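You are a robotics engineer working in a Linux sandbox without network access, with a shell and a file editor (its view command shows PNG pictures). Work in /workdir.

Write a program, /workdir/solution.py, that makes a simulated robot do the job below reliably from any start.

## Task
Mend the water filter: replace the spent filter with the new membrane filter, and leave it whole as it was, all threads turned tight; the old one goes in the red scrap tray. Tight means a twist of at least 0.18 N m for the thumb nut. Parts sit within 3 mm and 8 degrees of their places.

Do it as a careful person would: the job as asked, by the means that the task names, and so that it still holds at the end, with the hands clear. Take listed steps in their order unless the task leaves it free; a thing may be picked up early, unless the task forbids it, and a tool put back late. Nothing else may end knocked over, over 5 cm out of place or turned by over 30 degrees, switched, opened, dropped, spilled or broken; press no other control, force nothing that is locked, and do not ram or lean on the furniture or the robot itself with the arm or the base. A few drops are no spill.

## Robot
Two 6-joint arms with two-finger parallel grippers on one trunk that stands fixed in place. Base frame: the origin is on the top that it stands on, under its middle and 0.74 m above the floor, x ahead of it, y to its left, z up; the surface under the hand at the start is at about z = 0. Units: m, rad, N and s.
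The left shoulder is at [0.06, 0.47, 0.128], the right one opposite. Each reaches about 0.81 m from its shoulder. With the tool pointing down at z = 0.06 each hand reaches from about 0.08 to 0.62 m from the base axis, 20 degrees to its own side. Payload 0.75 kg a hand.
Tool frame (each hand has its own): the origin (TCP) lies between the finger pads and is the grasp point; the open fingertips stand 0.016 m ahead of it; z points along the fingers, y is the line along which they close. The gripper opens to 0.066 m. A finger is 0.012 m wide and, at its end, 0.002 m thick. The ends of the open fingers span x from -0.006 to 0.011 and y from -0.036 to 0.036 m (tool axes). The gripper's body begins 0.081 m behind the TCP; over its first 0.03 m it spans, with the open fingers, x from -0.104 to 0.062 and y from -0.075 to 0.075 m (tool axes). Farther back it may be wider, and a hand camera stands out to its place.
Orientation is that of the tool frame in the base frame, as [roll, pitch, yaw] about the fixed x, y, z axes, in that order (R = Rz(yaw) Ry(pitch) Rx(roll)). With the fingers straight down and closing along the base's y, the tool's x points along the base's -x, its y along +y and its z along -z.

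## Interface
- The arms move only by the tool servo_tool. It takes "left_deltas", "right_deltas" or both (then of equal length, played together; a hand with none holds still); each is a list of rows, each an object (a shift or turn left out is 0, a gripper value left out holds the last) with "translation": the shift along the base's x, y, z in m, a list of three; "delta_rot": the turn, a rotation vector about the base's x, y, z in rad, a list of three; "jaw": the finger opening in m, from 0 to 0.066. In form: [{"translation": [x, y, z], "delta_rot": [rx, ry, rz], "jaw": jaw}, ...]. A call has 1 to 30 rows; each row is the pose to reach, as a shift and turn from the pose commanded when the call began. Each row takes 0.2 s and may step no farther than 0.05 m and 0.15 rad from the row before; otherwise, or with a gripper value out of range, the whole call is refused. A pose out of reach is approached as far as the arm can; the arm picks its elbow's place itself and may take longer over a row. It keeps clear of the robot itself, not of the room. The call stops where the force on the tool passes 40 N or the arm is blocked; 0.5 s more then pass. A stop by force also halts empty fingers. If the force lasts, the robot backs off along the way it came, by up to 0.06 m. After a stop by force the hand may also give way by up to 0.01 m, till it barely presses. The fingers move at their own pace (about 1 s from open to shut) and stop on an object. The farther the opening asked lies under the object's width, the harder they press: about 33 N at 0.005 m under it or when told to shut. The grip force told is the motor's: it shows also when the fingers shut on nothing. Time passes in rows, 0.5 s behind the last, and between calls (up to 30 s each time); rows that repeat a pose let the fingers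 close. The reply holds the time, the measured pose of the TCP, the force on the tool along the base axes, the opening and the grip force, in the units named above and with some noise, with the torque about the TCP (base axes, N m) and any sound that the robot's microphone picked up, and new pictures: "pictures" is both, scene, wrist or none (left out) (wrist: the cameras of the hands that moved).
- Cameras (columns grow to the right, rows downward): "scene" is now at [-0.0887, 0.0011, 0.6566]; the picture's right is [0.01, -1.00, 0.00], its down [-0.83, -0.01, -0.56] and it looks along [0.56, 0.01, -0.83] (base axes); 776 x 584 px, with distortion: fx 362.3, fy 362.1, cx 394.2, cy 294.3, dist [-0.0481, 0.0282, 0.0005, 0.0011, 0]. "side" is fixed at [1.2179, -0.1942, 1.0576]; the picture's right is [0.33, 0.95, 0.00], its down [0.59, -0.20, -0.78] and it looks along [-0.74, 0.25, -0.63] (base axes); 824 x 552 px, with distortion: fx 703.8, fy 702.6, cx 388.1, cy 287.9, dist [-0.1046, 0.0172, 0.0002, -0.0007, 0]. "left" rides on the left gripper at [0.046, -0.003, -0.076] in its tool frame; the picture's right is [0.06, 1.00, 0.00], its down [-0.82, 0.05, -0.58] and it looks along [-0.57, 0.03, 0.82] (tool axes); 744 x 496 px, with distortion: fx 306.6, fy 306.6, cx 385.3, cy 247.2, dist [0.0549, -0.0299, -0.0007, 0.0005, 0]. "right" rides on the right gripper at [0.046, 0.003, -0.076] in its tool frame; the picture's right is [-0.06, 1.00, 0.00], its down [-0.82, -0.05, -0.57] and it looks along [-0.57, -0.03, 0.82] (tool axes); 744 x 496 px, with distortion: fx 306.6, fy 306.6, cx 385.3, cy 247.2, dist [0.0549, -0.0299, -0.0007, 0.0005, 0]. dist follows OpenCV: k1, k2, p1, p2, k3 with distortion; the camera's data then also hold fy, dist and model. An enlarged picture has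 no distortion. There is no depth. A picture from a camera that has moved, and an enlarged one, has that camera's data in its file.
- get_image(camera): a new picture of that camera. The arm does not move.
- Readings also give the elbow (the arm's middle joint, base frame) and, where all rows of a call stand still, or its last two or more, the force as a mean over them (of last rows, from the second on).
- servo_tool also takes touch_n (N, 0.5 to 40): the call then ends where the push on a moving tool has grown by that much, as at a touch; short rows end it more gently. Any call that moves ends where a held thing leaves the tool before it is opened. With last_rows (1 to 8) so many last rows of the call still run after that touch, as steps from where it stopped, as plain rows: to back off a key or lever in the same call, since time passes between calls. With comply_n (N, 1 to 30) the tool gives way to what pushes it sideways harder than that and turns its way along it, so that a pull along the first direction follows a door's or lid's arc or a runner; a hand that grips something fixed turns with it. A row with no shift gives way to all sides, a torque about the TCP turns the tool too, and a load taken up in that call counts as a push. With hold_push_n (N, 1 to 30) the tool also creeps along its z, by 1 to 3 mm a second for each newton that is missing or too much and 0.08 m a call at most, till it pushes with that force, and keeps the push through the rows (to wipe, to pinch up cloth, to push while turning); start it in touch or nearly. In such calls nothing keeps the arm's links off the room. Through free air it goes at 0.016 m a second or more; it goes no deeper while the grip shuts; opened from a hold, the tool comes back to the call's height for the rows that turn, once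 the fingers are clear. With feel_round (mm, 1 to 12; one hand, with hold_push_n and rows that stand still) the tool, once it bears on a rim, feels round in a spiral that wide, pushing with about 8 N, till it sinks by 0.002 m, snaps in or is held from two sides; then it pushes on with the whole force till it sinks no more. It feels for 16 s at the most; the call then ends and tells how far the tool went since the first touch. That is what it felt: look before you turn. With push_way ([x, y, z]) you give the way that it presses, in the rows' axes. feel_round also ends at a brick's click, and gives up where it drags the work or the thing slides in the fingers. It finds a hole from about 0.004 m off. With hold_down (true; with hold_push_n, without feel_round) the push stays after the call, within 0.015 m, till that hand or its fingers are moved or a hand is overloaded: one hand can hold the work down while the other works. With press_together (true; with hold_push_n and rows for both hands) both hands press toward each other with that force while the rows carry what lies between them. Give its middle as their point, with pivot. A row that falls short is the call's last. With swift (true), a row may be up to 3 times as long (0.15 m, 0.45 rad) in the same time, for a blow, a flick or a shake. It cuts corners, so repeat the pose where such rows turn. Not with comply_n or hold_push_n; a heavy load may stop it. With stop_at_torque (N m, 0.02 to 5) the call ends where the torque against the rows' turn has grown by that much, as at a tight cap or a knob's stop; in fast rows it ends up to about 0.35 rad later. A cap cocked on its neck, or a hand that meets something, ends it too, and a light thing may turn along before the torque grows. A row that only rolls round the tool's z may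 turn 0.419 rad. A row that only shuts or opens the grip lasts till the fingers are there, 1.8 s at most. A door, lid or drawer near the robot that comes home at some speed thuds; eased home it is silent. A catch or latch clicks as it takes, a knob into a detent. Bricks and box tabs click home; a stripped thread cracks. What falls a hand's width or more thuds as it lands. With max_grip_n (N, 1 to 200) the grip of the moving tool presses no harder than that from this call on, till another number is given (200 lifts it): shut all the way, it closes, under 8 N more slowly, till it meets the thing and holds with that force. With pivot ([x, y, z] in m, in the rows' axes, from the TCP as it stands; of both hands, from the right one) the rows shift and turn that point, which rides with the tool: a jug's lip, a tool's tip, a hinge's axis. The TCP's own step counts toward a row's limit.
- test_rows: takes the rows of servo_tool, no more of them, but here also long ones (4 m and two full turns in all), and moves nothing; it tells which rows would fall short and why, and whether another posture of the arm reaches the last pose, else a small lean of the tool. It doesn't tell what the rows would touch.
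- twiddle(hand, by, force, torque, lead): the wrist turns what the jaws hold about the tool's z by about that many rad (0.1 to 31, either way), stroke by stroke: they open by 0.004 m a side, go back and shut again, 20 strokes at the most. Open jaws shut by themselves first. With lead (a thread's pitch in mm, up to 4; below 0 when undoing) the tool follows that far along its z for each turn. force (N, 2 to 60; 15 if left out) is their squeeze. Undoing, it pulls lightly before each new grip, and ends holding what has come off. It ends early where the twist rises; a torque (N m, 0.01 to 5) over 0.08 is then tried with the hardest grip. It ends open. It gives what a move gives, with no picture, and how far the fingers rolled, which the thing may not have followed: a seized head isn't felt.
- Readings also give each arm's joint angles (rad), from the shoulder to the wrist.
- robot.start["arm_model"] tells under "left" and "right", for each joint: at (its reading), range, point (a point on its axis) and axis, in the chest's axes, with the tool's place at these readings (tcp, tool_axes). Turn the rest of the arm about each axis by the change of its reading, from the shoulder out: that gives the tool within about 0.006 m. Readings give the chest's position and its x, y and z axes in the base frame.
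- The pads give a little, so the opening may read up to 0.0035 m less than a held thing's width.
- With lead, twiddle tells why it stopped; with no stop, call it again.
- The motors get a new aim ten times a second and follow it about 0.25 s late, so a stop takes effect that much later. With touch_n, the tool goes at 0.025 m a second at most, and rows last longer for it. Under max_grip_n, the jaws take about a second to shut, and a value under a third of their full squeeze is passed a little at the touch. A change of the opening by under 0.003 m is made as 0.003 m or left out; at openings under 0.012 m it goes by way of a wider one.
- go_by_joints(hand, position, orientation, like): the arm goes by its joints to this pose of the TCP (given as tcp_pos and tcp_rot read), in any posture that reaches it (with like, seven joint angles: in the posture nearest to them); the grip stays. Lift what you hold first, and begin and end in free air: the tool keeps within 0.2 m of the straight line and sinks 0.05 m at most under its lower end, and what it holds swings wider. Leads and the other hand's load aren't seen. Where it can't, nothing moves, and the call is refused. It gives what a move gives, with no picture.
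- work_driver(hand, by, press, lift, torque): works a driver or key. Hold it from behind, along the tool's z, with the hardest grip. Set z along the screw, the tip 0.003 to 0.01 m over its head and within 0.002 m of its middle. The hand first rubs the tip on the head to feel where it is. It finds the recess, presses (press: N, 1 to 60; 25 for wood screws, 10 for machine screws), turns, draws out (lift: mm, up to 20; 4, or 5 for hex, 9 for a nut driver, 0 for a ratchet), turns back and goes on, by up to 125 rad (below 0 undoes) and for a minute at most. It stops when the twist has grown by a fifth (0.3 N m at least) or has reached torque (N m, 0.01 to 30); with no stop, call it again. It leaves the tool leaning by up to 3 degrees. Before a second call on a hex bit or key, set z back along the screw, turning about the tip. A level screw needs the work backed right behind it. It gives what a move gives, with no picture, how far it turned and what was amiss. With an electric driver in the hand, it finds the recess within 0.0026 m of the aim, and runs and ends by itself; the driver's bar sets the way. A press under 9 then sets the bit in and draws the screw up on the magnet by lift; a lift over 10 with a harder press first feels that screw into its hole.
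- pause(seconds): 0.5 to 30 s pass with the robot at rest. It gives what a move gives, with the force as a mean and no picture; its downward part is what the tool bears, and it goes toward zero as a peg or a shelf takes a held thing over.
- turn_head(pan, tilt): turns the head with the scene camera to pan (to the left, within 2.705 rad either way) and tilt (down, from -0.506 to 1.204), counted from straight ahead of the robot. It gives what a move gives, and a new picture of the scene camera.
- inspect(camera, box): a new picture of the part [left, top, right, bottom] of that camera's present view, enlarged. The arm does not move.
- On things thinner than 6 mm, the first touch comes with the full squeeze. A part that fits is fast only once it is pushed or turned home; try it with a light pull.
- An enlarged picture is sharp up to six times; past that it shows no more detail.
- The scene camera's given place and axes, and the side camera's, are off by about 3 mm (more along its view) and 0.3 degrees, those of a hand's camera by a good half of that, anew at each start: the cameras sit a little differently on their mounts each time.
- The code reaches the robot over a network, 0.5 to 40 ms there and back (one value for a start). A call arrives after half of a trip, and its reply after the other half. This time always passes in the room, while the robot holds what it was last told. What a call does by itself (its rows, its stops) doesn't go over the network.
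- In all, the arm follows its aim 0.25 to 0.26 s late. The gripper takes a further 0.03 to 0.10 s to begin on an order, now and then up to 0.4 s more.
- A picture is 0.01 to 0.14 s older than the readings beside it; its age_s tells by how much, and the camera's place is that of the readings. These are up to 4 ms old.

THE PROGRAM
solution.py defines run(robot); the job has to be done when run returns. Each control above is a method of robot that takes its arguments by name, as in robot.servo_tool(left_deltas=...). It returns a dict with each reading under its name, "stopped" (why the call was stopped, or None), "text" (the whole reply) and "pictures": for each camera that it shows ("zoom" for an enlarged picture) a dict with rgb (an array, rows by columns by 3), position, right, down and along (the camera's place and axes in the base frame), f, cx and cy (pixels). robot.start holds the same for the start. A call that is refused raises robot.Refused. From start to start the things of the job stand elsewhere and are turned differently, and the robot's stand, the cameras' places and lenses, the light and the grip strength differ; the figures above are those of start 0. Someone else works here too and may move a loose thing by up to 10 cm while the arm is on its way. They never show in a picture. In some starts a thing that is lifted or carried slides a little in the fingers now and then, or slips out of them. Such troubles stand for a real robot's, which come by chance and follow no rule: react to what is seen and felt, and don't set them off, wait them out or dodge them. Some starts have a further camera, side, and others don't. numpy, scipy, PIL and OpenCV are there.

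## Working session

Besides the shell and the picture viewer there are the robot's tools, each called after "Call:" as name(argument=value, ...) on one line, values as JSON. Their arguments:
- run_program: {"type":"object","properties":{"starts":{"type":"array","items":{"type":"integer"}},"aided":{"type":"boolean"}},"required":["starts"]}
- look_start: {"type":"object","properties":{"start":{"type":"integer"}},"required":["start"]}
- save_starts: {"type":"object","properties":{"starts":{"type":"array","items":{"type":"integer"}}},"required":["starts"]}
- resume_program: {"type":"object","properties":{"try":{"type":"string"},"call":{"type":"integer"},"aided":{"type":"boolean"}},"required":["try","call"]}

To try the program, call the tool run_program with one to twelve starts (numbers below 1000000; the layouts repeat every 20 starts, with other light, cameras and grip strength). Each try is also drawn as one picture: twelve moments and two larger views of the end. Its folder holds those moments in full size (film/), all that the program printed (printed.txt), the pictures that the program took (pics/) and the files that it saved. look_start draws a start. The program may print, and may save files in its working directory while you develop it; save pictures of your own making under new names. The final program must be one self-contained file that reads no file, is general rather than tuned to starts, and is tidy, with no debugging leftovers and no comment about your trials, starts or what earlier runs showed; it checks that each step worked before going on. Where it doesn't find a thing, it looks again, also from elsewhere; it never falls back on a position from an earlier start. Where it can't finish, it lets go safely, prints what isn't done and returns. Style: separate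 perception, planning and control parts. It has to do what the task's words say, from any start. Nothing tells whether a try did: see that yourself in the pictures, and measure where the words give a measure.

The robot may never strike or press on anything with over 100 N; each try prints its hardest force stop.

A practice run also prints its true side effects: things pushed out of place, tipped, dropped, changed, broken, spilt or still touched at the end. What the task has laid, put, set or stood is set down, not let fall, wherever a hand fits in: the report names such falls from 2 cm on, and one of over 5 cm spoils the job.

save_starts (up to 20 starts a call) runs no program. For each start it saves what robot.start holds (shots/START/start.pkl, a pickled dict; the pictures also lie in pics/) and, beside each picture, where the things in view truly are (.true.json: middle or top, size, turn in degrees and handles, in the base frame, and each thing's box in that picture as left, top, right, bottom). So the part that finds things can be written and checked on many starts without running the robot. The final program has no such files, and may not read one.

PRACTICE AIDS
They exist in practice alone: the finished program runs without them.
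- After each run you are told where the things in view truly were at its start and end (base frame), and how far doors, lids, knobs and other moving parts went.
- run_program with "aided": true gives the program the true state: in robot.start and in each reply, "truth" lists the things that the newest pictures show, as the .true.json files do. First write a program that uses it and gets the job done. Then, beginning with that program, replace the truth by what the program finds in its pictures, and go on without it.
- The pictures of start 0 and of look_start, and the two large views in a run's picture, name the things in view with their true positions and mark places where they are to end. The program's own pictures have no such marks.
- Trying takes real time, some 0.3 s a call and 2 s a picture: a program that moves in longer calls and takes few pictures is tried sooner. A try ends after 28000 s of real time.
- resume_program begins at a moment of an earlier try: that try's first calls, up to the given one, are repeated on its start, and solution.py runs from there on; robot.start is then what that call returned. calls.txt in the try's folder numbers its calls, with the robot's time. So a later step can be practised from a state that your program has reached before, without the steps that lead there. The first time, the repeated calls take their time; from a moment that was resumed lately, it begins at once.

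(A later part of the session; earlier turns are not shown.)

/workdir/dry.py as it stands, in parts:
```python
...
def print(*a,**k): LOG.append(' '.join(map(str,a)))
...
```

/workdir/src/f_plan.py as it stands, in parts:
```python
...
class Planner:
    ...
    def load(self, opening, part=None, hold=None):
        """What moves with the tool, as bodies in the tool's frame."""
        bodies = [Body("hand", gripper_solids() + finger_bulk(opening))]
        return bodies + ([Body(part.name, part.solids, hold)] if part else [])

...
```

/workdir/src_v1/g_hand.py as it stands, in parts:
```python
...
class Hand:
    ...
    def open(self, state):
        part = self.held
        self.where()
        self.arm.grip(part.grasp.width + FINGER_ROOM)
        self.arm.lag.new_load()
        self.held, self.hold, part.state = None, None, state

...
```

```bash
cd /workdir; for n in 153 171 173 160 164 179; do echo == $n; grep -E "DRAG|DETOUR|!!|PRINT|=====" runs/032_start$n/trace.txt | sed -n '7,$p' | cut -c1-150 | grep -v "snap" | head -34; done
```

```text
== 153
#149 t240 ===== 4 unscrew the right thumb nut
#225 t363 ===== 5 lift the clamp bar off
#249 t399 ===== 6 TEST shove the bar
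#249 t399 DRAG right hole -94 lean 15 from [149.6 -40.1 9.0] plan [20.3 1.7 0.0][0.0 0.0 6.9]
#249 t399 DETOUR 75
#264 t442 DRAG got [19.5 1.6 0.0][0.0 0.0 7.3]
#265 t450 ===== 7 fetch and park the bar
#265 t450 DRAG right hole -94 lean 10 from [169.0 -38.5 9.0] plan [-20.4 -0.1 0.0][0.0 0.0 -6.9]
#279 t487 DRAG got [-16.9 -0.3 0.0][0.0 0.0 -9.5]
#302 t528 ===== 8 TEST shove the bar
#302 t528 DRAG right hole -94 lean 0 from [148.7 -49.5 9.0] plan [-15.6 40.5 0.0][0.0 0.0 -5.3]
#310 t544      !! servo_tool stopped in row 7 (right hand): the force on the tool passed its limit at 40 N (the readings are from after the stop); the
#310 t544 PRINT While trying to TEST shove the bar: the right arm was stopped in row 7 (right hand): the force on the tool passed its limit at 40 N (t
#318 t558 DRAG got [-3.8 12.5 0.0][0.0 0.0 -0.9]
#318 t558 DRAG right hole 94 lean 0 from [144.9 -37.0 9.0] plan [-14.7 29.0 0.0][0.0 0.0 5.2]
#322 t571 PRINT While trying to TEST shove the bar: the clamp bar is not seen in its place.
#323 t576 DETOUR 50
#328 t589 DRAG got [30.6 -5.5 0.0][0.0 0.0 0.1]
#328 t589 DRAG right hole -94 lean 15 from [175.5 -42.5 9.0] plan [-28.1 34.3 0.0][0.0 0.0 -9.7]
#341 t630 DRAG got [-29.0 35.9 0.0][0.0 0.0 -7.3]
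#341 t630 DRAG left hole 94 lean 5 from [146.5 -6.7 9.0] plan [-26.9 -2.7 0.0][0.0 0.0 9.0]
#352 t660 DRAG got [-25.4 -0.5 0.0][0.0 0.0 9.7]
#353 t665 ===== 9 put the clamp bar back
#353 t665 PRINT While trying to put the clamp bar back: the clamp bar can be neither gripped nor dragged.
#354 t665 PRINT While trying to put the clamp bar back: the clamp bar can be neither gripped nor dragged.
#355 t665 PRINT While trying to put the clamp bar back: the clamp bar can be neither gripped nor dragged.
#356 t665 PRINT While trying to put the clamp bar back: the clamp bar can be neither gripped nor dragged.
#357 t665 PRINT While trying to put the clamp bar back: the clamp bar can be neither gripped nor dragged.
#358 t665 PRINT While trying to put the clamp bar back: the clamp bar can be neither gripped nor dragged.
#358 t665 PRINT FAILED 9 put the clamp bar back
#358 t665 PRINT calls 358 clock 664.9 real 3278
== 171
#145 t240 ===== 4 unscrew the right thumb nut
#222 t362 ===== 5 lift the clamp bar off
#247 t397 ===== 6 TEST shove the bar
#247 t397 DRAG right hole -94 lean 0 from [151.2 -34.5 9.0] plan [16.2 -58.0 0.0][0.0 0.0 5.4]
#262 t433 DRAG got [18.8 -54.3 0.0][0.0 0.0 2.5]
#263 t441 ===== 7 fetch and park the bar
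#263 t441 DRAG right hole 94 lean 5 from [170.0 -88.8 9.0] plan [-7.3 40.6 0.0][0.0 0.0 1.8]
#275 t468 DRAG got [-3.2 45.8 0.0][0.0 0.0 0.3]
#275 t468 DRAG right hole -94 lean 5 from [166.8 -42.9 9.0] plan [-12.2 0.2 0.0][0.0 0.0 -4.2]
#286 t497 DRAG got [-9.8 0.5 0.0][0.0 0.0 -3.6]
#308 t537 ===== 8 TEST shove the bar
#308 t537 DRAG right hole -32 lean 5 from [151.1 -44.1 9.0] plan [12.9 71.5 0.0][0.0 0.0 4.4]
#316 t549      !! servo_tool stopped in row 10 (right hand): the force on the tool passed its limit at 40 N (the readings are from after the stop); th
#316 t549 PRINT While trying to TEST shove the bar: the right arm was stopped in row 10 (right hand): the force on the tool passed its limit at 40 N (
#323 t557 DRAG got [7.1 35.0 0.0][0.0 0.0 0.3]
#323 t557 DRAG left hole 94 lean 10 from [158.2 -9.1 9.0] plan [8.8 37.4 0.0][0.0 0.0 -3.1]
#337 t598 DRAG got [7.4 38.9 0.0][0.0 0.0 -2.5]
#337 t598 DRAG right hole -94 lean 30 from [165.6 29.8 9.0] plan [8.2 0.2 0.0][0.0 0.0 2.8]
#337 t598 DETOUR 57
#347 t629 DETOUR 61
#352 t647 DRAG got [4.2 1.7 0.0][0.0 0.0 1.7]
#353 t653 ===== 9 put the clamp bar back
#353 t653 DRAG left hole -32 lean 5 from [169.9 31.5 9.0] plan [-10.2 -60.1 0.0][0.0 0.0 -3.3]
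#364 t680 DRAG got [-3.4 -64.9 0.0][0.0 0.0 0.1]
#364 t680 DRAG right hole 94 lean 20 from [166.5 -33.4 9.0] plan [-8.0 -0.0 0.0][0.0 0.0 2.7]
#373 t709 DETOUR 64
#378 t728 DRAG got [-7.8 0.6 0.0][0.0 0.0 3.3]
#416 t785 ===== 10 TEST put the link
#441 t821 ===== 11 push the left pipe link on
#452 t835 DETOUR 46
#472 t867 ===== 12 clear the hands
#474 t874 PRINT calls 474 clock 873.5 real 4043
== 173
#142 t236 ===== 4 unscrew the right thumb nut
#218 t356 ===== 5 lift the clamp bar off
#245 t396 ===== 6 TEST shove the bar
#245 t396 DRAG right hole -94 lean 0 from [149.7 -44.9 9.0] plan [-14.0 10.2 0.0][0.0 0.0 -4.8]
#257 t420 DRAG got [-13.5 11.2 0.0][0.0 0.0 -5.8]
#257 t420 DRAG right hole 94 lean 5 from [136.2 -33.7 9.0] plan [-16.4 -0.9 0.0][0.0 0.0 5.5]
#267 t440 DETOUR 52
#271 t453 DRAG got [-16.3 1.2 0.0][0.0 0.0 6.3]
#272 t458 ===== 7 fetch and park the bar
#272 t458 DRAG left hole 94 lean 20 from [119.9 -32.5 9.0] plan [16.3 -0.1 0.0][0.0 0.0 -5.6]
#284 t486 DRAG got [11.9 -2.0 0.0][0.0 0.0 -3.5]
#284 t486 DRAG right hole 32 lean 5 from [131.7 -34.5 9.0] plan [8.0 0.5 0.0][0.0 0.0 -2.7]
#296 t517 DRAG got [5.2 0.7 0.0][0.0 0.0 -0.9]
#320 t551 ===== 8 TEST shove the bar
#320 t551 DRAG right hole -32 lean 20 from [149.9 -45.2 9.0] plan [22.6 40.4 0.0][0.0 0.0 7.7]
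#320 t551 DETOUR 60
#335 t596 DRAG got [21.7 42.3 0.0][0.0 0.0 4.6]
#335 t596 DRAG left hole 94 lean 30 from [171.6 -2.9 9.0] plan [18.1 -2.3 0.0][0.0 0.0 -6.1]
#348 t631 DRAG got [18.4 -1.0 0.0][0.0 0.0 -6.7]
#348 t631 DRAG right hole -94 lean 30 from [190.0 -4.0 9.0] plan [5.3 -1.2 0.0][0.0 0.0 1.8]
#362 t663 DRAG got [5.9 -0.5 0.0][0.0 0.0 2.2]
#363 t668 ===== 9 put the clamp bar back
#363 t668 DRAG right hole -94 lean 25 from [195.9 -4.5 9.0] plan [-22.1 -40.0 0.0][0.0 0.0 -7.5]
#375 t698 DRAG got [-22.3 -38.9 0.0][0.0 0.0 -6.4]
#375 t698 DRAG left hole 94 lean 25 from [173.6 -43.4 9.0] plan [-13.1 18.3 0.0][0.0 0.0 5.1]
#391 t745 DRAG got [-14.4 16.1 0.0][0.0 0.0 6.0]
#433 t802 ===== 10 TEST put the link
#457 t836 ===== 11 push the left pipe link on
#467 t850 DETOUR 48
#487 t880 ===== 12 clear the hands
#489 t887 PRINT calls 489 clock 886.6 real 4089
== 160
#139 t234 ===== 4 unscrew the right thumb nut
#225 t366 ===== 5 lift the clamp bar off
#253 t406 ===== 6 TEST shove the bar
#253 t406 DRAG right hole -32 lean 10 from [200.1 -35.3 9.0] plan [24.0 -56.7 0.0][0.0 0.0 8.1]
#266 t427 DRAG got [20.4 -56.9 0.0][0.0 0.0 0.5]
#266 t427 DRAG right hole 32 lean 20 from [220.5 -92.2 9.0] plan [14.4 -0.1 0.0][0.0 0.0 -4.9]
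#266 t427 DETOUR 47
#278 t456 DETOUR 51
#282 t470 DRAG got [13.2 0.3 0.0][0.0 0.0 -3.4]
#282 t470 DRAG right hole -94 lean 15 from [233.7 -91.9 9.0] plan [11.3 -0.2 0.0][0.0 0.0 3.9]
#296 t499 DRAG got [11.6 2.5 0.0][0.0 0.0 4.4]
#297 t504 ===== 7 fetch and park the bar
#297 t504 DRAG right hole 32 lean 25 from [245.2 -89.3 9.0] plan [-21.1 60.7 0.0][0.0 0.0 6.6]
#309 t535 DRAG got [-16.2 61.3 0.0][0.0 0.0 0.4]
#309 t535 DRAG right hole 94 lean 10 from [229.1 -28.1 9.0] plan [-16.0 0.6 0.0][0.0 0.0 5.5]
#321 t569 DRAG got [-12.4 0.6 0.0][0.0 0.0 5.4]
#321 t569 DRAG right hole 94 lean 0 from [216.6 -27.5 9.0] plan [-10.2 1.3 0.0][0.0 0.0 3.4]
#335 t601 DRAG got [-6.8 0.3 0.0][0.0 0.0 2.7]
#379 t670 ===== 8 TEST put the bar
#409 t708 ===== 9 TEST shove the bar
#409 t708 DRAG right hole 94 lean 15 from [117.1 -112.9 0.0] plan [-0.4 109.8 0.0][0.0 0.0 -0.3]
#423 t734 DRAG got [1.7 118.3 0.0][0.0 0.0 2.0]
#423 t734 DRAG left hole -94 lean 0 from [118.8 5.3 0.0] plan [-3.6 -8.5 0.0][0.0 0.0 -1.4]
#423 t734 DETOUR 54
#435 t762 DETOUR 57
#439 t776 DRAG got [-2.9 -11.8 0.0][0.0 0.0 -1.3]
#440 t780 ===== 10 put the clamp bar back
#440 t780 DRAG right hole 94 lean 15 from [115.9 -6.5 0.0] plan [12.9 -140.2 0.0][0.0 0.0 -3.2]
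#451 t806 DRAG got [7.2 -137.7 0.0][0.0 0.0 -6.0]
#459 t824      !! servo_tool stopped in row 8 (right hand): the held thing left the tool; the commanded pose is now the measured one None
#459 t824 PRINT While trying to put the clamp bar back: the right arm was stopped in row 8 (right hand): the held thing left the tool; the commanded p
#505 t884 ===== 11 TEST put the link
#529 t921 ===== 12 push the left pipe link on
#559 t956 ===== 13 clear the hands
== 164
#149 t252 ===== 4 unscrew the right thumb nut
#228 t378 ===== 5 lift the clamp bar off
#252 t414 ===== 6 TEST shove the bar
#252 t414 DRAG right hole -94 lean 10 from [199.7 -97.0 9.0] plan [22.1 -17.9 0.0][0.0 0.0 7.6]
#268 t444 DRAG got [22.0 -14.2 0.0][0.0 0.0 8.3]
#268 t444 DRAG right hole 32 lean 30 from [221.7 -111.2 9.0] plan [22.8 -3.6 0.0][0.0 0.0 -7.5]
#268 t444 DETOUR 47
#279 t475 DETOUR 59
#284 t494 DRAG got [18.9 1.7 0.0][0.0 0.0 -3.6]
#284 t494 DRAG right hole 32 lean 30 from [240.6 -109.5 9.0] plan [8.0 -5.1 0.0][0.0 0.0 -2.6]
#296 t526 DRAG got [4.5 -3.6 0.0][0.0 0.0 -1.3]
#297 t531 ===== 7 fetch and park the bar
#297 t531 DRAG right hole 32 lean 25 from [245.2 -113.1 9.0] plan [-24.1 1.3 0.0][0.0 0.0 8.2]
#306 t558 DETOUR 46
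#310 t572 DRAG got [-27.3 -0.9 0.0][0.0 0.0 4.5]
#310 t572 DRAG right hole 94 lean 0 from [217.9 -114.0 9.0] plan [-12.2 1.6 0.0][0.0 0.0 4.1]
#321 t601 DRAG got [-8.5 1.1 0.0][0.0 0.0 3.5]
#343 t640 ===== 8 TEST shove the bar
#343 t640 DRAG right hole 32 lean 10 from [200.0 -93.5 9.0] plan [18.6 48.3 0.0][0.0 0.0 -6.3]
#355 t663 DRAG got [16.2 51.8 0.0][0.0 0.0 -1.1]
#355 t663 DRAG right hole -32 lean 15 from [216.3 -41.7 9.0] plan [11.6 -3.3 0.0][0.0 0.0 4.0]
#366 t690 DRAG got [8.3 -0.1 0.0][0.0 0.0 1.4]
#366 t690 DRAG right hole 32 lean 15 from [224.6 -41.8 9.0] plan [6.8 -3.4 0.0][0.0 0.0 -2.3]
#378 t718 DRAG got [1.8 -3.0 0.0][0.0 0.0 -0.3]
#379 t724 ===== 9 put the clamp bar back
#379 t724 DRAG right hole 94 lean 5 from [226.4 -44.8 9.0] plan [-12.0 -0.0 0.0][0.0 0.0 4.1]
#391 t748 DRAG got [-9.4 0.4 0.0][0.0 0.0 4.2]
#444 t830 ===== 10 TEST put the link
#468 t865 ===== 11 push the left pipe link on
#477 t877 DETOUR 75
#501 t916 ===== 12 clear the hands
#503 t923 PRINT calls 503 clock 922.9 real 4146
== 179
#148 t240 ===== 4 unscrew the right thumb nut
#228 t371 ===== 5 lift the clamp bar off
#258 t410 ===== 6 TEST put the bar
#290 t450 ===== 7 TEST shove the bar
#290 t450 DRAG right hole -94 lean 0 from [119.2 -124.3 0.0] plan [-1.7 91.6 0.0][0.0 0.0 -0.6]
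#300 t463      !! servo_tool stopped in row 7 (right hand): the force on the tool passed its limit at 40 N (the readings are from after the stop); the
#300 t463 PRINT While trying to TEST shove the bar: the right arm was stopped in row 7 (right hand): the force on the tool passed its limit at 40 N (t
#307 t470 DRAG got [1.0 14.9 0.0][0.0 0.0 0.0]
#307 t470 DRAG right hole -94 lean 0 from [120.2 -109.4 0.0] plan [-3.1 76.5 0.0][0.0 0.0 -1.1]
#319 t494 DRAG got [-2.1 79.7 0.0][0.0 0.0 -1.1]
#320 t499 ===== 8 fetch and park the bar
#320 t499 DRAG right hole -94 lean 0 from [118.0 -29.6 0.0] plan [8.2 -119.9 0.0][0.0 0.0 3.6]
#333 t525 DRAG got [13.0 -123.0 0.0][0.0 0.0 1.0]
#340 t540      !! servo_tool stopped in row 2 (right hand): the force on the tool passed its limit at 43 N (the readings are from after the stop); the
#340 t540 PRINT While trying to fetch and park the bar: the right arm was stopped in row 2 (right hand): the force on the tool passed its limit at 43 
#350 t558      !! servo_tool stopped in row 2 (right hand): the force on the tool passed its limit at 49 N (the readings are from after the stop); the
#350 t558 PRINT While trying to fetch and park the bar: the right arm was stopped in row 2 (right hand): the force on the tool passed its limit at 49 
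#360 t576      !! servo_tool stopped in row 4 (right hand): the force on the tool passed its limit at 45 N (the readings are from after the stop); the
#360 t576 PRINT While trying to fetch and park the bar: the right arm was stopped in row 4 (right hand): the force on the tool passed its limit at 45 
#370 t594      !! servo_tool stopped in row 4 (right hand): the force on the tool passed its limit at 46 N (the readings are from after the stop); the
#370 t594 PRINT While trying to fetch and park the bar: the right arm was stopped in row 4 (right hand): the force on the tool passed its limit at 46 
#380 t612      !! servo_tool stopped in row 4 (right hand): the force on the tool passed its limit at 46 N (the readings are from after the stop); the
#380 t612 PRINT While trying to fetch and park the bar: the right arm was stopped in row 4 (right hand): the force on the tool passed its limit at 46 
#390 t630      !! servo_tool stopped in row 4 (right hand): the force on the tool passed its limit at 47 N (the readings are from after the stop); the
#390 t630 PRINT While trying to fetch and park the bar: the right arm was stopped in row 4 (right hand): the force on the tool passed its limit at 47 
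#390 t630 PRINT FAILED 8 fetch and park the bar
#394 t639 PRINT calls 394 clock 638.7 real 3158
```

```bash
cd /workdir && sed -n '/^#333 t525/,/^#362/p' runs/032_start179/trace.txt | cut -c1-200; echo; sed -n '/^#290 t450 DRAG/,/^#301/p' runs/032_start179/trace.txt | cut -c1-200; cat > t92.py <<'E'
import pickle,sys,numpy as np
np.set_printoptions(precision=3,suppress=True,linewidth=220)
def log(run):
    with open(f'/workdir/runs/{run}/log.pkl','rb') as f:
        while True:
            try: yield pickle.load(f)
            except EOFError: return
run,a,b,side=sys.argv[1],int(sys.argv[2]),int(sys.argv[3]),sys.argv[4]
for n,tag,name,kw,q in log(run):
    if a<=n<=b and name=='servo_tool':
        rows=kw.get(side+'_deltas')
        if rows: print(n,len(rows),'to',np.array(rows[-1]['translation'])*1e3,'jaw',rows[0].get('jaw'),'pos',np.array(q[side+'_tcp_pos'])*1e3,'F',q[side+'_force'],'T',q[side+'_torque'],'w',q[side+'_grip_width'],'q',np.delete(q[side+'_joint angles'],2),'STOP'*bool(q['stopped']))
E
python3 t92.py 032_start179 295 301 right; python3 t92.py 032_start179 312 316 right;  python3 t92.py 032_start179 336 341 right; python3 t92.py 032_start153 306 311 right; python3 t92.py 032_start171 313 317 right
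```

```text
#333 t525    find True loose clamp bar:-
#333 t525 DRAG got [13.0 -123.0 0.0][0.0 0.0 1.0]
#334 t535 r go [-189.3 -147.3 62.5] miss [0.8 -0.9 0.3][-0.2 -0.0 -0.5] q [ 1.33 -0.05  2.24  0.06  0.77 -0.31] lean 10
#335 t535 r look True 0.89/634 corr [-0.2 -0.6 0.3][-0.0 -0.1 0.1] | clamp bar err[-0.8 -0.5 -0.5] z0.0 tilt 0.0/0 yaw -0.2/0 0.88/341;
#336 t537 r move [-188.2 -148.3 29.0] miss [-0.1 -0.8 0.4][0.1 0.1 -0.0]
#337 t537 r look True 0.91/670 corr [-0.2 -0.0 0.2][-0.0 -0.0 0.0] | clamp bar err[-0.8 -0.7 -0.5] z0.0 tilt 0.0/0 yaw -0.2/0 0.91/394;
#337 t537 r settle [0.2 -1.0 0.2][0.1 0.1 -0.0] -> [0.2 -1.0 0.2][0.1 0.1 -0.0]
#338 t538 r move [-187.6 -148.5 27.2] miss [-0.6 -0.9 -9.4][-0.5 0.2 0.6]
#340 t540      !! servo_tool stopped in row 2 (right hand): the force on the tool passed its limit at 43 N (the readings are from after the stop); the commanded pose is now the measured one None
#340 t540 PRINT While trying to fetch and park the bar: the right arm was stopped in row 2 (right hand): the force on the tool passed its limit at 43 N (the readings are from after the stop); the comm
#342 t542 r move [-188.5 -148.4 71.1] miss [0.7 0.1 1.4][0.2 -0.2 -0.3]
#344 t548 r go [-81.5 -368.0 299.6] miss [2.0 1.5 0.4][-0.1 0.2 0.0] q [ 0.5  -0.49  1.81  0.    1.81  0.48] lean 0
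#345 t548    recovered
#346 t554 r go [-188.9 -150.6 61.3] miss [0.5 1.4 1.5][0.6 -0.3 0.1] q [ 1.32 -0.05  2.24  0.06  0.78 -0.3 ] lean 9
#347 t554 r look True 0.90/642 corr [-0.0 -0.4 0.4][0.0 -0.1 0.1] | clamp bar err[-0.7 -0.7 -0.5] z0.0 tilt 0.0/0 yaw -0.2/0 0.90/348;
#348 t556 r move [-189.0 -149.6 27.9] miss [0.7 0.4 1.5][0.4 0.1 -0.3]
#349 t556 r look True 0.89/659 corr [0.1 0.3 -0.2][0.0 0.0 0.0] | clamp bar err[-0.6 -0.8 -0.5] z0.0 tilt 0.0/0 yaw -0.1/0 0.90/387;
#349 t556 r settle [0.7 0.1 1.7][0.3 0.1 -0.3] -> [0.7 0.1 1.7][0.3 0.1 -0.3]
#350 t558      !! servo_tool stopped in row 2 (right hand): the force on the tool passed its limit at 49 N (the readings are from after the stop); the commanded pose is now the measured one None
#350 t558 PRINT While trying to fetch and park the bar: the right arm was stopped in row 2 (right hand): the force on the tool passed its limit at 49 N (the readings are from after the stop); the comm
#352 t560 r move [-188.9 -150.0 69.7] miss [0.3 0.8 2.7][0.8 -0.1 0.1]
#354 t566 r go [-80.8 -367.1 299.9] miss [1.0 0.8 0.1][-0.2 -0.1 0.1] q [ 0.49 -0.48  1.8   0.01  1.81  0.48] lean 0
#355 t566    recovered
#356 t572 r go [-189.2 -148.7 61.8] miss [1.0 -0.7 1.0][0.3 0.1 -0.1] q [ 1.33 -0.05  2.24  0.06  0.78 -0.29] lean 10
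#357 t572 r look True 0.93/664 corr [0.1 -0.3 0.6][0.0 -0.1 0.1] | clamp bar err[-0.6 -0.7 -0.5] z0.0 tilt 0.0/0 yaw -0.1/0 0.93/362;
#358 t574 r move [-189.0 -148.8 30.0] miss [0.8 -0.5 -0.6][-0.1 0.2 -0.1]
#359 t574 r look True 0.90/670 corr [-0.2 0.3 -0.2][-0.1 -0.0 0.0] | clamp bar err[-0.5 -0.6 -0.5] z0.0 tilt 0.0/0 yaw -0.1/0 0.90/385;
#359 t574 r settle [1.0 -0.7 -0.4][-0.0 0.2 -0.1] -> [1.0 -0.7 -0.4][-0.0 0.2 -0.1]
#360 t576      !! servo_tool stopped in row 4 (right hand): the force on the tool passed its limit at 45 N (the readings are from after the stop); the commanded pose is now the measured one None
#360 t576 PRINT While trying to fetch and park the bar: the right arm was stopped in row 4 (right hand): the force on the tool passed its limit at 45 N (the readings are from after the stop); the comm
#362 t578 r move [-189.6 -149.0 68.6] miss [0.2 0.4 3.7][0.7 -0.1 -0.2]

#290 t450 DRAG right hole -94 lean 0 from [119.2 -124.3 0.0] plan [-1.7 91.6 0.0][0.0 0.0 -0.6]
#291 t454 r go [-198.8 -215.3 70.2] miss [0.7 -0.5 0.1][0.2 -0.3 -0.2] q [ 1.33 -0.17  2.32  0.01  0.98  1.3 ] lean 0
#292 t454 r look True 0.64/338 corr [-0.7 0.9 0.8][0.1 0.3 0.0] | clamp bar err[-1.2 -0.7 -0.5] z0.0 tilt 0.0/0 yaw 0.5/0 0.63/305;
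#293 t456 r move [-198.1 -216.0 27.8] miss [0.7 0.9 1.3][0.1 -0.1 -0.0]
#294 t456 r look True 0.60/187 corr [-0.3 0.3 -0.0][-0.0 -0.0 0.0] | clamp bar err[1.3 -1.1 -0.5] z0.0 tilt 0.0/0 yaw -0.1/0 0.63/182;
#295 t457 r settle [2.6 0.2 1.3][0.1 -0.1 -0.6] -> [-0.6 0.3 -0.4][-0.3 0.1 -0.2]
#296 t458 r move [-196.2 -217.4 26.2] miss [0.4 1.7 -0.9][-0.3 0.1 0.3]
#298 t460 r settle [0.4 1.7 -0.9][-0.3 0.1 0.3] -> [0.1 0.4 0.5][-0.4 0.2 -0.1]
#299 t461 r move [-196.4 -216.1 17.5] miss [0.5 0.5 -0.2][0.2 0.0 0.4]
#300 t463      !! servo_tool stopped in row 7 (right hand): the force on the tool passed its limit at 40 N (the readings are from after the stop); the commanded pose is now the measured one None
#300 t463 PRINT While trying to TEST shove the bar: the right arm was stopped in row 7 (right hand): the force on the tool passed its limit at 40 N (the readings are from after the stop); the commande
#302 t465 r move [-196.8 -204.5 60.6] miss [-0.0 3.7 1.1][0.8 -0.0 0.2]
#304 t470 r go [-82.3 -367.5 298.5] miss [1.2 0.5 1.5][0.1 -0.1 0.3] q [ 0.5  -0.48  1.8   0.    1.81  0.49] lean 0
#307 t470    find True loose clamp bar:-
#307 t470 DRAG got [1.0 14.9 0.0][0.0 0.0 0.0]
#307 t470    recovered
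#307 t470 DRAG right hole -94 lean 0 from [120.2 -109.4 0.0] plan [-3.1 76.5 0.0][0.0 0.0 -1.1]
#308 t478 r go [-193.9 -198.8 71.0] miss [-1.7 -1.6 -0.7][-0.0 0.0 0.1] q [ 1.33 -0.12  2.28  0.    0.98  1.32] lean 0
#309 t478 r look True 0.72/398 corr [-0.3 0.4 0.4][0.1 0.3 -0.0] | clamp bar err[-1.4 -0.9 -0.5] z0.0 tilt 0.0/0 yaw 0.6/0 0.71/369;
#310 t480 r move [-194.6 -198.6 29.5] miss [-0.6 -2.3 -0.4][0.0 0.2 -0.4]
#311 t480 r look True 0.58/193 corr [-0.1 0.0 0.1][-0.0 -0.0 0.0] | clamp bar err[1.3 -1.2 -0.5] z0.0 tilt 0.0/0 yaw 0.1/0 0.59/189;
#312 t481 r settle [1.4 -2.7 -0.5][0.0 0.2 -0.9] -> [-0.3 -0.3 -0.1][0.5 0.1 0.0]
#313 t482 r move [-193.3 -201.9 25.6] miss [0.0 0.6 -0.3][0.1 0.2 0.0]
#313 t482 r settle [-0.0 0.6 -0.3][0.1 0.2 0.0] -> [-0.0 0.6 -0.3][0.1 0.2 0.0]
#314 t484 r move [-193.8 -201.4 18.0] miss [0.5 0.1 -0.7][0.0 0.0 0.2]
#315 t488 r move [-201.4 -116.8 17.9] miss [0.1 0.9 -0.6][0.2 0.1 0.2]
#316 t489 r move [-202.0 -118.8 60.8] miss [0.6 2.2 2.1][0.3 -0.0 -0.1]
#317 t494 r go [-82.2 -368.5 300.9] miss [2.7 2.0 -0.9][-0.2 0.2 0.0] q [ 0.49 -0.49  1.8   0.    1.82  0.48] lean 0
#319 t494    find True loose clamp bar:-
#319 t494 DRAG got [-2.1 79.7 0.0][0.0 0.0 -1.1]
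#320 t499 ===== 8 fetch and park the bar
#320 t499 DRAG right hole -94 lean 0 from [118.0 -29.6 0.0] plan [8.2 -119.9 0.0][0.0 0.0 3.6]
#321 t508 r go [-199.0 -120.9 67.0] miss [-0.6 0.2 3.3][0.2 0.1 -0.3] q [1.4  0.11 2.01 0.   1.02 1.4 ] lean 0
#322 t508 r look True 0.68/364 corr [-0.2 0.4 0.7][0.1 0.2 -0.0] | clamp bar err[-1.1 -0.9 -0.5] z0.0 tilt 0.0/0 yaw -0.7/-1 0.68/338;
#323 t510 r move [-199.1 -120.5 28.0] miss [0.1 -0.5 1.1][0.4 -0.0 -0.2]
#324 t510 r look True 0.61/185 corr [0.1 -0.2 0.3][-0.0 0.0 0.1] | clamp bar err[1.6 -1.3 -0.5] z0.0 tilt 0.0/0 yaw -0.8/-1 0.63/185;
#325 t511 r settle [2.4 -0.7 0.8][0.4 -0.0 -0.4] -> [0.7 -0.4 1.0][0.4 0.1 -0.3]
#326 t512 r move [-196.4 -123.2 25.5] miss [-0.1 1.7 -0.2][0.2 0.1 0.0]
#327 t513 r settle [-0.1 1.8 -0.2][0.2 0.1 0.0] -> [0.5 -0.2 -0.0][-0.3 -0.1 -0.1]
#328 t515 r move [-197.6 -121.9 19.0] miss [1.0 0.4 -1.7][-0.5 -0.2 0.0]
#329 t520 r move [-184.0 -246.8 17.9] miss [-0.7 -1.6 -0.6][-0.8 0.1 0.0]
#330 t522 r move [-182.9 -247.4 62.2] miss [-1.2 -0.1 0.7][0.2 -0.1 0.1]
#331 t525 r go [-79.6 -367.1 300.7] miss [0.0 0.7 -0.7][-0.1 0.5 -0.1] q [ 0.5  -0.49  1.8   0.    1.81  0.48] lean 1
#333 t525    find True loose clamp bar:-
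#333 t525 DRAG got [13.0 -123.0 0.0][0.0 0.0 1.0]
#334 t535 r go [-189.3 -147.3 62.5] miss [0.8 -0.9 0.3][-0.2 -0.0 -0.5] q [ 1.33 -0.05  2.24  0.06  0.77 -0.31] lean 10
#335 t535 r look True 0.89/634 corr [-0.2 -0.6 0.3][-0.0 -0.1 0.1] | clamp bar err[-0.8 -0.5 -0.5] z0.0 tilt 0.0/0 yaw -0.2/0 0.88/341;
#336 t537 r move [-188.2 -148.3 29.0] miss [-0.1 -0.8 0.4][0.1 0.1 -0.0]
#337 t537 r look True 0.91/670 corr [-0.2 -0.0 0.2][-0.0 -0.0 0.0] | clamp bar err[-0.8 -0.7 -0.5] z0.0 tilt 0.0/0 yaw -0.2/0 0.91/394;
#337 t537 r settle [0.2 -1.0 0.2][0.1 0.1 -0.0] -> [0.2 -1.0 0.2][0.1 0.1 -0.0]
#338 t538 r move [-187.6 -148.5 27.2] miss [-0.6 -0.9 -9.4][-0.5 0.2 0.6]
#340 t540      !! servo_tool stopped in row 2 (right hand): the force on the tool passed its limit at 43 N (the readings are from after the stop); the commanded pose is now the measured one None
#340 t540 PRINT While trying to fetch and park the bar: the right arm was stopped in row 2 (right hand): the force on the tool passed its limit at 43 N (the readings are from after the stop); the comm
#342 t542 r move [-188.5 -148.4 71.1] miss [0.7 0.1 1.4][0.2 -0.2 -0.3]
#344 t548 r go [-81.5 -368.0 299.6] miss [2.0 1.5 0.4][-0.1 0.2 0.0] q [ 0.5  -0.49  1.81  0.    1.81  0.48] lean 0
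#345 t548    recovered
#346 t554 r go [-188.9 -150.6 61.3] miss [0.5 1.4 1.5][0.6 -0.3 0.1] q [ 1.32 -0.05  2.24  0.06  0.78 -0.3 ] lean 9
#347 t554 r look True 0.90/642 corr [-0.0 -0.4 0.4][0.0 -0.1 0.1] | clamp bar err[-0.7 -0.7 -0.5] z0.0 tilt 0.0/0 yaw -0.2/0 0.90/348;
#348 t556 r move [-189.0 -149.6 27.9] miss [0.7 0.4 1.5][0.4 0.1 -0.3]
#349 t556 r look True 0.89/659 corr [0.1 0.3 -0.2][0.0 0.0 0.0] | clamp bar err[-0.6 -0.8 -0.5] z0.0 tilt 0.0/0 yaw -0.1/0 0.90/387;
#349 t556 r settle [0.7 0.1 1.7][0.3 0.1 -0.3] -> [0.7 0.1 1.7][0.3 0.1 -0.3]
#350 t558      !! servo_tool stopped in row 2 (right hand): the force on the tool passed its limit at 49 N (the readings are from after the stop); the commanded pose is now the measured one None
#350 t558 PRINT While trying to fetch and park the bar: the right arm was stopped in row 2 (right hand): the force on the tool passed its limit at 49 N (the readings are from after the stop); the comm
#352 t560 r move [-188.9 -150.0 69.7] miss [0.3 0.8 2.7][0.8 -0.1 0.1]
#354 t566 r go [-80.8 -367.1 299.9] miss [1.0 0.8 0.1][-0.2 -0.1 0.1] q [ 0.49 -0.48  1.8   0.01  1.81  0.48] lean 0
#355 t566    recovered
#356 t572 r go [-189.2 -148.7 61.8] miss [1.0 -0.7 1.0][0.3 0.1 -0.1] q [ 1.33 -0.05  2.24  0.06  0.78 -0.29] lean 10
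#357 t572 r look True 0.93/664 corr [0.1 -0.3 0.6][0.0 -0.1 0.1] | clamp bar err[-0.6 -0.7 -0.5] z0.0 tilt 0.0/0 yaw -0.1/0 0.93/362;
#358 t574 r move [-189.0 -148.8 30.0] miss [0.8 -0.5 -0.6][-0.1 0.2 -0.1]
#359 t574 r look True 0.90/670 corr [-0.2 0.3 -0.2][-0.1 -0.0 0.0] | clamp bar err[-0.5 -0.6 -0.5] z0.0 tilt 0.0/0 yaw -0.1/0 0.90/385;
#359 t574 r settle [1.0 -0.7 -0.4][-0.0 0.2 -0.1] -> [1.0 -0.7 -0.4][-0.0 0.2 -0.1]
#360 t576      !! servo_tool stopped in row 4 (right hand): the force on the tool passed its limit at 45 N (the readings are from after the stop); the commanded pose is now the measured one None
#360 t576 PRINT While trying to fetch and park the bar: the right arm was stopped in row 4 (right hand): the force on the tool passed its limit at 45 N (the readings are from after the stop); the comm
#362 t578 r move [-189.6 -149.0 68.6] miss [0.2 0.4 3.7][0.7 -0.1 -0.2]
#364 t584 r go [-81.0 -368.0 298.8] miss [1.1 1.6 1.2][-0.0 -0.0 0.1] q [ 0.49 -0.49  1.81  0.    1.81  0.48] lean 0
#365 t584    recovered
#366 t590 r go [-188.4 -149.3 62.0] miss [0.2 0.1 0.8][0.4 -0.1 -0.1] q [ 1.32 -0.05  2.24  0.06  0.78 -0.3 ] lean 10
#367 t590 r look True 0.90/638 corr [0.5 -0.1 0.5][-0.0 -0.1 0.0] | clamp bar err[-0.6 -0.7 -0.5] z0.0 tilt 0.0/0 yaw -0.1/0 0.91/351;
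#368 t592 r move [-187.5 -148.0 29.8] miss [-0.6 -1.3 -0.4][0.1 0.0 -0.0]
#369 t592 r look True 0.91/666 corr [-0.0 -0.1 -0.3][-0.0 0.0 0.1] | clamp bar err[-0.5 -0.6 -0.5] z0.0 tilt 0.0/0 yaw -0.1/0 0.92/392;
#369 t592 r settle [-0.5 -1.1 -0.0][0.1 0.0 -0.1] -> [-0.5 -1.1 -0.0][0.1 0.0 -0.1]
#370 t594      !! servo_tool stopped in row 4 (right hand): the force on the tool passed its limit at 46 N (the readings are from after the stop); the commanded pose is now the measured one None
#370 t594 PRINT While trying to fetch and park the bar: the right arm was stopped in row 4 (right hand): the force on the tool passed its limit at 46 N (the readings are from after the stop); the comm
#372 t596 r move [-187.2 -149.1 69.3] miss [0.0 1.2 3.3][0.7 -0.1 -0.2]
#374 t602 r go [-79.9 -366.0 299.7] miss [0.0 -0.4 0.3][-0.0 0.0 -0.1] q [ 0.5  -0.48  1.8   0.    1.81  0.49] lean 0
#375 t602    recovered
#376 t609 r go [-189.2 -149.0 61.0] miss [1.0 -0.2 1.8][0.1 -0.0 -0.1] q [ 1.32 -0.05  2.24  0.06  0.77 -0.3 ] lean 10
#377 t609 r look True 0.90/652 corr [0.5 -0.3 0.2][-0.0 -0.1 0.0] | clamp bar err[-0.6 -0.8 -0.5] z0.0 tilt 0.0/0 yaw -0.1/0 0.90/353;
#378 t610 r move [-188.5 -148.7 31.7] miss [0.4 -0.8 -2.3][-0.2 0.2 -0.1]
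#379 t610 r look True 0.90/654 corr [-0.2 0.3 0.2][-0.0 0.0 0.1] | clamp bar err[-0.5 -0.6 -0.5] z0.0 tilt 0.0/0 yaw -0.1/0 0.90/385;
#379 t610 r settle [0.6 -0.9 -2.5][-0.1 0.2 -0.2] -> [0.6 -0.9 -2.5][-0.1 0.2 -0.2]
#380 t612      !! servo_tool stopped in row 4 (right hand): the force on the tool passed its limit at 46 N (the readings are from after the stop); the commanded pose is now the measured one None
#380 t612 PRINT While trying to fetch and park the bar: the right arm was stopped in row 4 (right hand): the force on the tool passed its limit at 46 N (the readings are from after the stop); the comm
#382 t614 r move [-188.8 -150.0 68.7] miss [0.6 1.7 4.0][0.7 -0.1 -0.1]
#384 t620 r go [-80.6 -366.8 299.6] miss [0.6 0.4 0.4][-0.2 0.1 0.2] q [ 0.5  -0.48  1.8   0.01  1.81  0.49] lean 0
#385 t620    recovered
#386 t627 r go [-187.8 -149.7 61.2] miss [-0.3 0.3 1.6][0.2 -0.0 0.0] q [ 1.32 -0.05  2.24  0.06  0.77 -0.3 ] lean 10
#387 t627 r look True 0.89/634 corr [0.1 -0.4 0.3][-0.0 -0.1 0.1] | clamp bar err[-0.6 -0.9 -0.5] z0.0 tilt 0.0/0 yaw -0.1/0 0.91/354;
#388 t629 r move [-188.1 -148.2 31.2] miss [-0.0 -1.5 -1.8][0.3 0.1 -0.0]
#389 t629 r look True 0.91/667 corr [0.4 0.3 0.1][-0.0 0.0 0.0] | clamp bar err[-0.5 -0.8 -0.5] z0.0 tilt 0.0/0 yaw -0.1/0 0.91/392;
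#389 t629 r settle [-0.3 -1.7 -1.8][0.4 0.0 0.0] -> [-0.3 -1.7 -1.8][0.4 0.0 0.0]
#390 t630      !! servo_tool stopped in row 4 (right hand): the force on the tool passed its limit at 47 N (the readings are from after the stop); the commanded pose is now the measured one None
#390 t630 PRINT While trying to fetch and park the bar: the right arm was stopped in row 4 (right hand): the force on the tool passed its limit at 47 N (the readings are from after the stop); the comm
#390 t630 PRINT FAILED 8 fetch and park the bar
#392 t633 r move [-188.4 -149.6 69.0] miss [0.5 1.5 3.9][0.7 -0.1 -0.0]
#394 t639 r go [-80.2 -366.6 298.2] miss [0.2 0.0 1.8][-0.0 -0.1 0.1] q [ 0.5  -0.48  1.81  0.    1.81  0.49] lean 0
#394 t639 PRINT calls 394 clock 638.7 real 3158
295 2 to [2.924 4.081 9.119] jaw None pos [ 125.6 -219.8   27.3] F [1.6, 8.5, -5.2] T [-0.11, 0.02, 0.03] w 0.0 q [ 1.314 -0.077  2.4    0.     0.803  1.299] 
296 2 to [ -2.824  -4.162 -12.457] jaw None pos [ 124.7 -221.2   24. ] F [1.2, 1.8, 6.4] T [-0.34, 0.14, 0.06] w 0.0 q [ 1.318 -0.073  2.409  0.     0.789  1.311] 
297 2 to [1.728 2.65  0.755] jaw None pos [ 124.6 -220.3   22.3] F [-2.1, -2.3, 4.4] T [-0.36, 0.0, 0.03] w 0.0 q [ 1.316 -0.066  2.41   0.002  0.782  1.3  ] 
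298 2 to [1.165 3.057 7.46 ] jaw None pos [ 124.9 -219.9   22.7] F [0.0, 4.1, -7.2] T [0.05, -0.07, 0.05] w 0.0 q [ 1.318 -0.068  2.41   0.     0.78   1.304] 
299 4 to [ -2.286  -5.483 -16.6  ] jaw None pos [ 124.5 -220.    15.4] F [-0.6, -3.2, 8.7] T [-0.28, 0.06, 0.04] w 0.0 q [ 1.318 -0.04   2.41   0.     0.764  1.314] 
300 19 to [ -5.487 103.817   3.254] jaw None pos [ 124.  -205.6   14.6] F [1.7, 11.5, 0.9] T [-0.24, 0.03, 0.03] w 0.0003 q [1.333 0.01  2.349 0.    0.792 1.328] STOP
312 2 to [3.516 1.17  5.047] jaw None pos [ 126.4 -205.5   26.8] F [-0.5, -3.8, -3.4] T [0.32, -0.13, 0.06] w 0.0 q [ 1.328 -0.028  2.34  -0.005  0.824  1.318] 
313 2 to [-0.616 -2.962 -8.949] jaw None pos [ 126.1 -206.5   23.3] F [1.1, 1.9, 6.3] T [-0.34, 0.03, 0.03] w 0.0 q [ 1.328 -0.024  2.354 -0.005  0.803  1.318] 
314 5 to [-0.085  0.038 -8.071] jaw None pos [ 125.6 -206.1   15.8] F [-2.1, 0.6, 9.1] T [-0.39, 0.0, 0.03] w 0.0 q [ 1.326 -0.003  2.363  0.     0.771  1.316] 
315 17 to [-9.174 89.877  3.81 ] jaw None pos [ 117.7 -121.4   15.8] F [-1.8, -12.4, 1.8] T [0.26, -0.08, 0.04] w 0.0 q [ 1.408  0.215  2.056 -0.002  0.862  1.396] 
316 5 to [ 1.232  0.742 56.279] jaw None pos [ 117.1 -123.2   58.5] F [-0.7, -0.8, -8.4] T [0.37, -0.01, -0.04] w 0.0 q [ 1.408  0.126  2.007 -0.002  1.005  1.396] 
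336 5 to [  0.608  -7.463 -38.329] jaw None pos [ 131.4 -152.4   26.9] F [0.5, 1.8, 5.9] T [-0.35, 0.11, 0.04] w 0.0533 q [ 1.323  0.03   2.281  0.07   0.653 -0.305] 
338 4 to [ -0.004  -0.471 -11.344] jaw None pos [ 132.2 -152.6   25. ] F [-2.4, -7.7, 37.8] T [-1.04, -0.86, -0.37] w 0.0527 q [ 1.323  0.03   2.293  0.068  0.63  -0.295] 
339 2 to [0.416 4.181 2.285] jaw None pos [ 132.2 -152.5   25. ] F [-4.4, -16.9, 32.3] T [-0.85, -0.8, -0.36] w 0.0527 q [ 1.323  0.03   2.293  0.068  0.628 -0.293] 
340 2 to [-0.247  0.789 -2.292] jaw None pos [ 132.  -152.3   25.3] F [-2.2, -0.6, 5.6] T [0.12, -0.43, -0.1] w 0.0533 q [ 1.323  0.03   2.293  0.073  0.628 -0.293] STOP
306 5 to [ -3.238  -0.875 -45.01 ] jaw None pos [ 141.3 -134.1   38.2] F [0.1, -1.6, 3.7] T [-0.02, 0.01, -0.03] w 0.0 q [ 1.342  0.134  2.079 -0.023  0.897 -2.641] 
308 2 to [ 0.364 -0.463 -4.685] jaw None pos [ 141.4 -133.7   34.1] F [0.6, 2.0, 5.0] T [-0.38, 0.02, 0.07] w 0.0 q [ 1.342  0.143  2.082 -0.023  0.885 -2.632] 
309 5 to [-0.006 -0.132 -8.293] jaw None pos [ 141.9 -134.    26.7] F [0.7, 1.6, 7.4] T [-0.4, 0.05, -0.07] w 0.0 q [ 1.342  0.159  2.093 -0.023  0.857 -2.632] 
310 12 to [-29.453  49.809   2.715] jaw None pos [ 137.3 -121.3   29.3] F [2.0, 5.2, 1.3] T [-0.32, 0.13, -0.08] w 0.0 q [ 1.367  0.187  2.039 -0.033  0.892 -2.587] STOP
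313 2 to [-0.238  0.096 -5.83 ] jaw None pos [145.  -74.1  36.6] F [-0.5, 2.0, 5.5] T [-0.29, 0.03, -0.05] w 0.0 q [ 1.37   0.34   1.773 -0.024  1.07  -0.113] 
314 2 to [0.251 4.06  9.11 ] jaw None pos [145.8 -73.7  36.3] F [0.6, -3.9, -2.7] T [0.25, 0.04, -0.01] w 0.0 q [ 1.37   0.34   1.773 -0.028  1.068 -0.112] 
315 4 to [ -0.127  -3.888 -17.228] jaw None pos [145.7 -73.5  28.7] F [-0.5, 1.4, 5.4] T [-0.31, 0.1, -0.03] w 0.0 q [ 1.37   0.356  1.777 -0.028  1.052 -0.112] 
316 16 to [18.998 82.08   4.53 ] jaw None pos [156.2 -39.4  31.2] F [2.3, 6.8, -1.5] T [0.22, -0.11, 0.03] w 0.0 q [ 1.363  0.468  1.585 -0.03   1.157 -0.122] STOP
```

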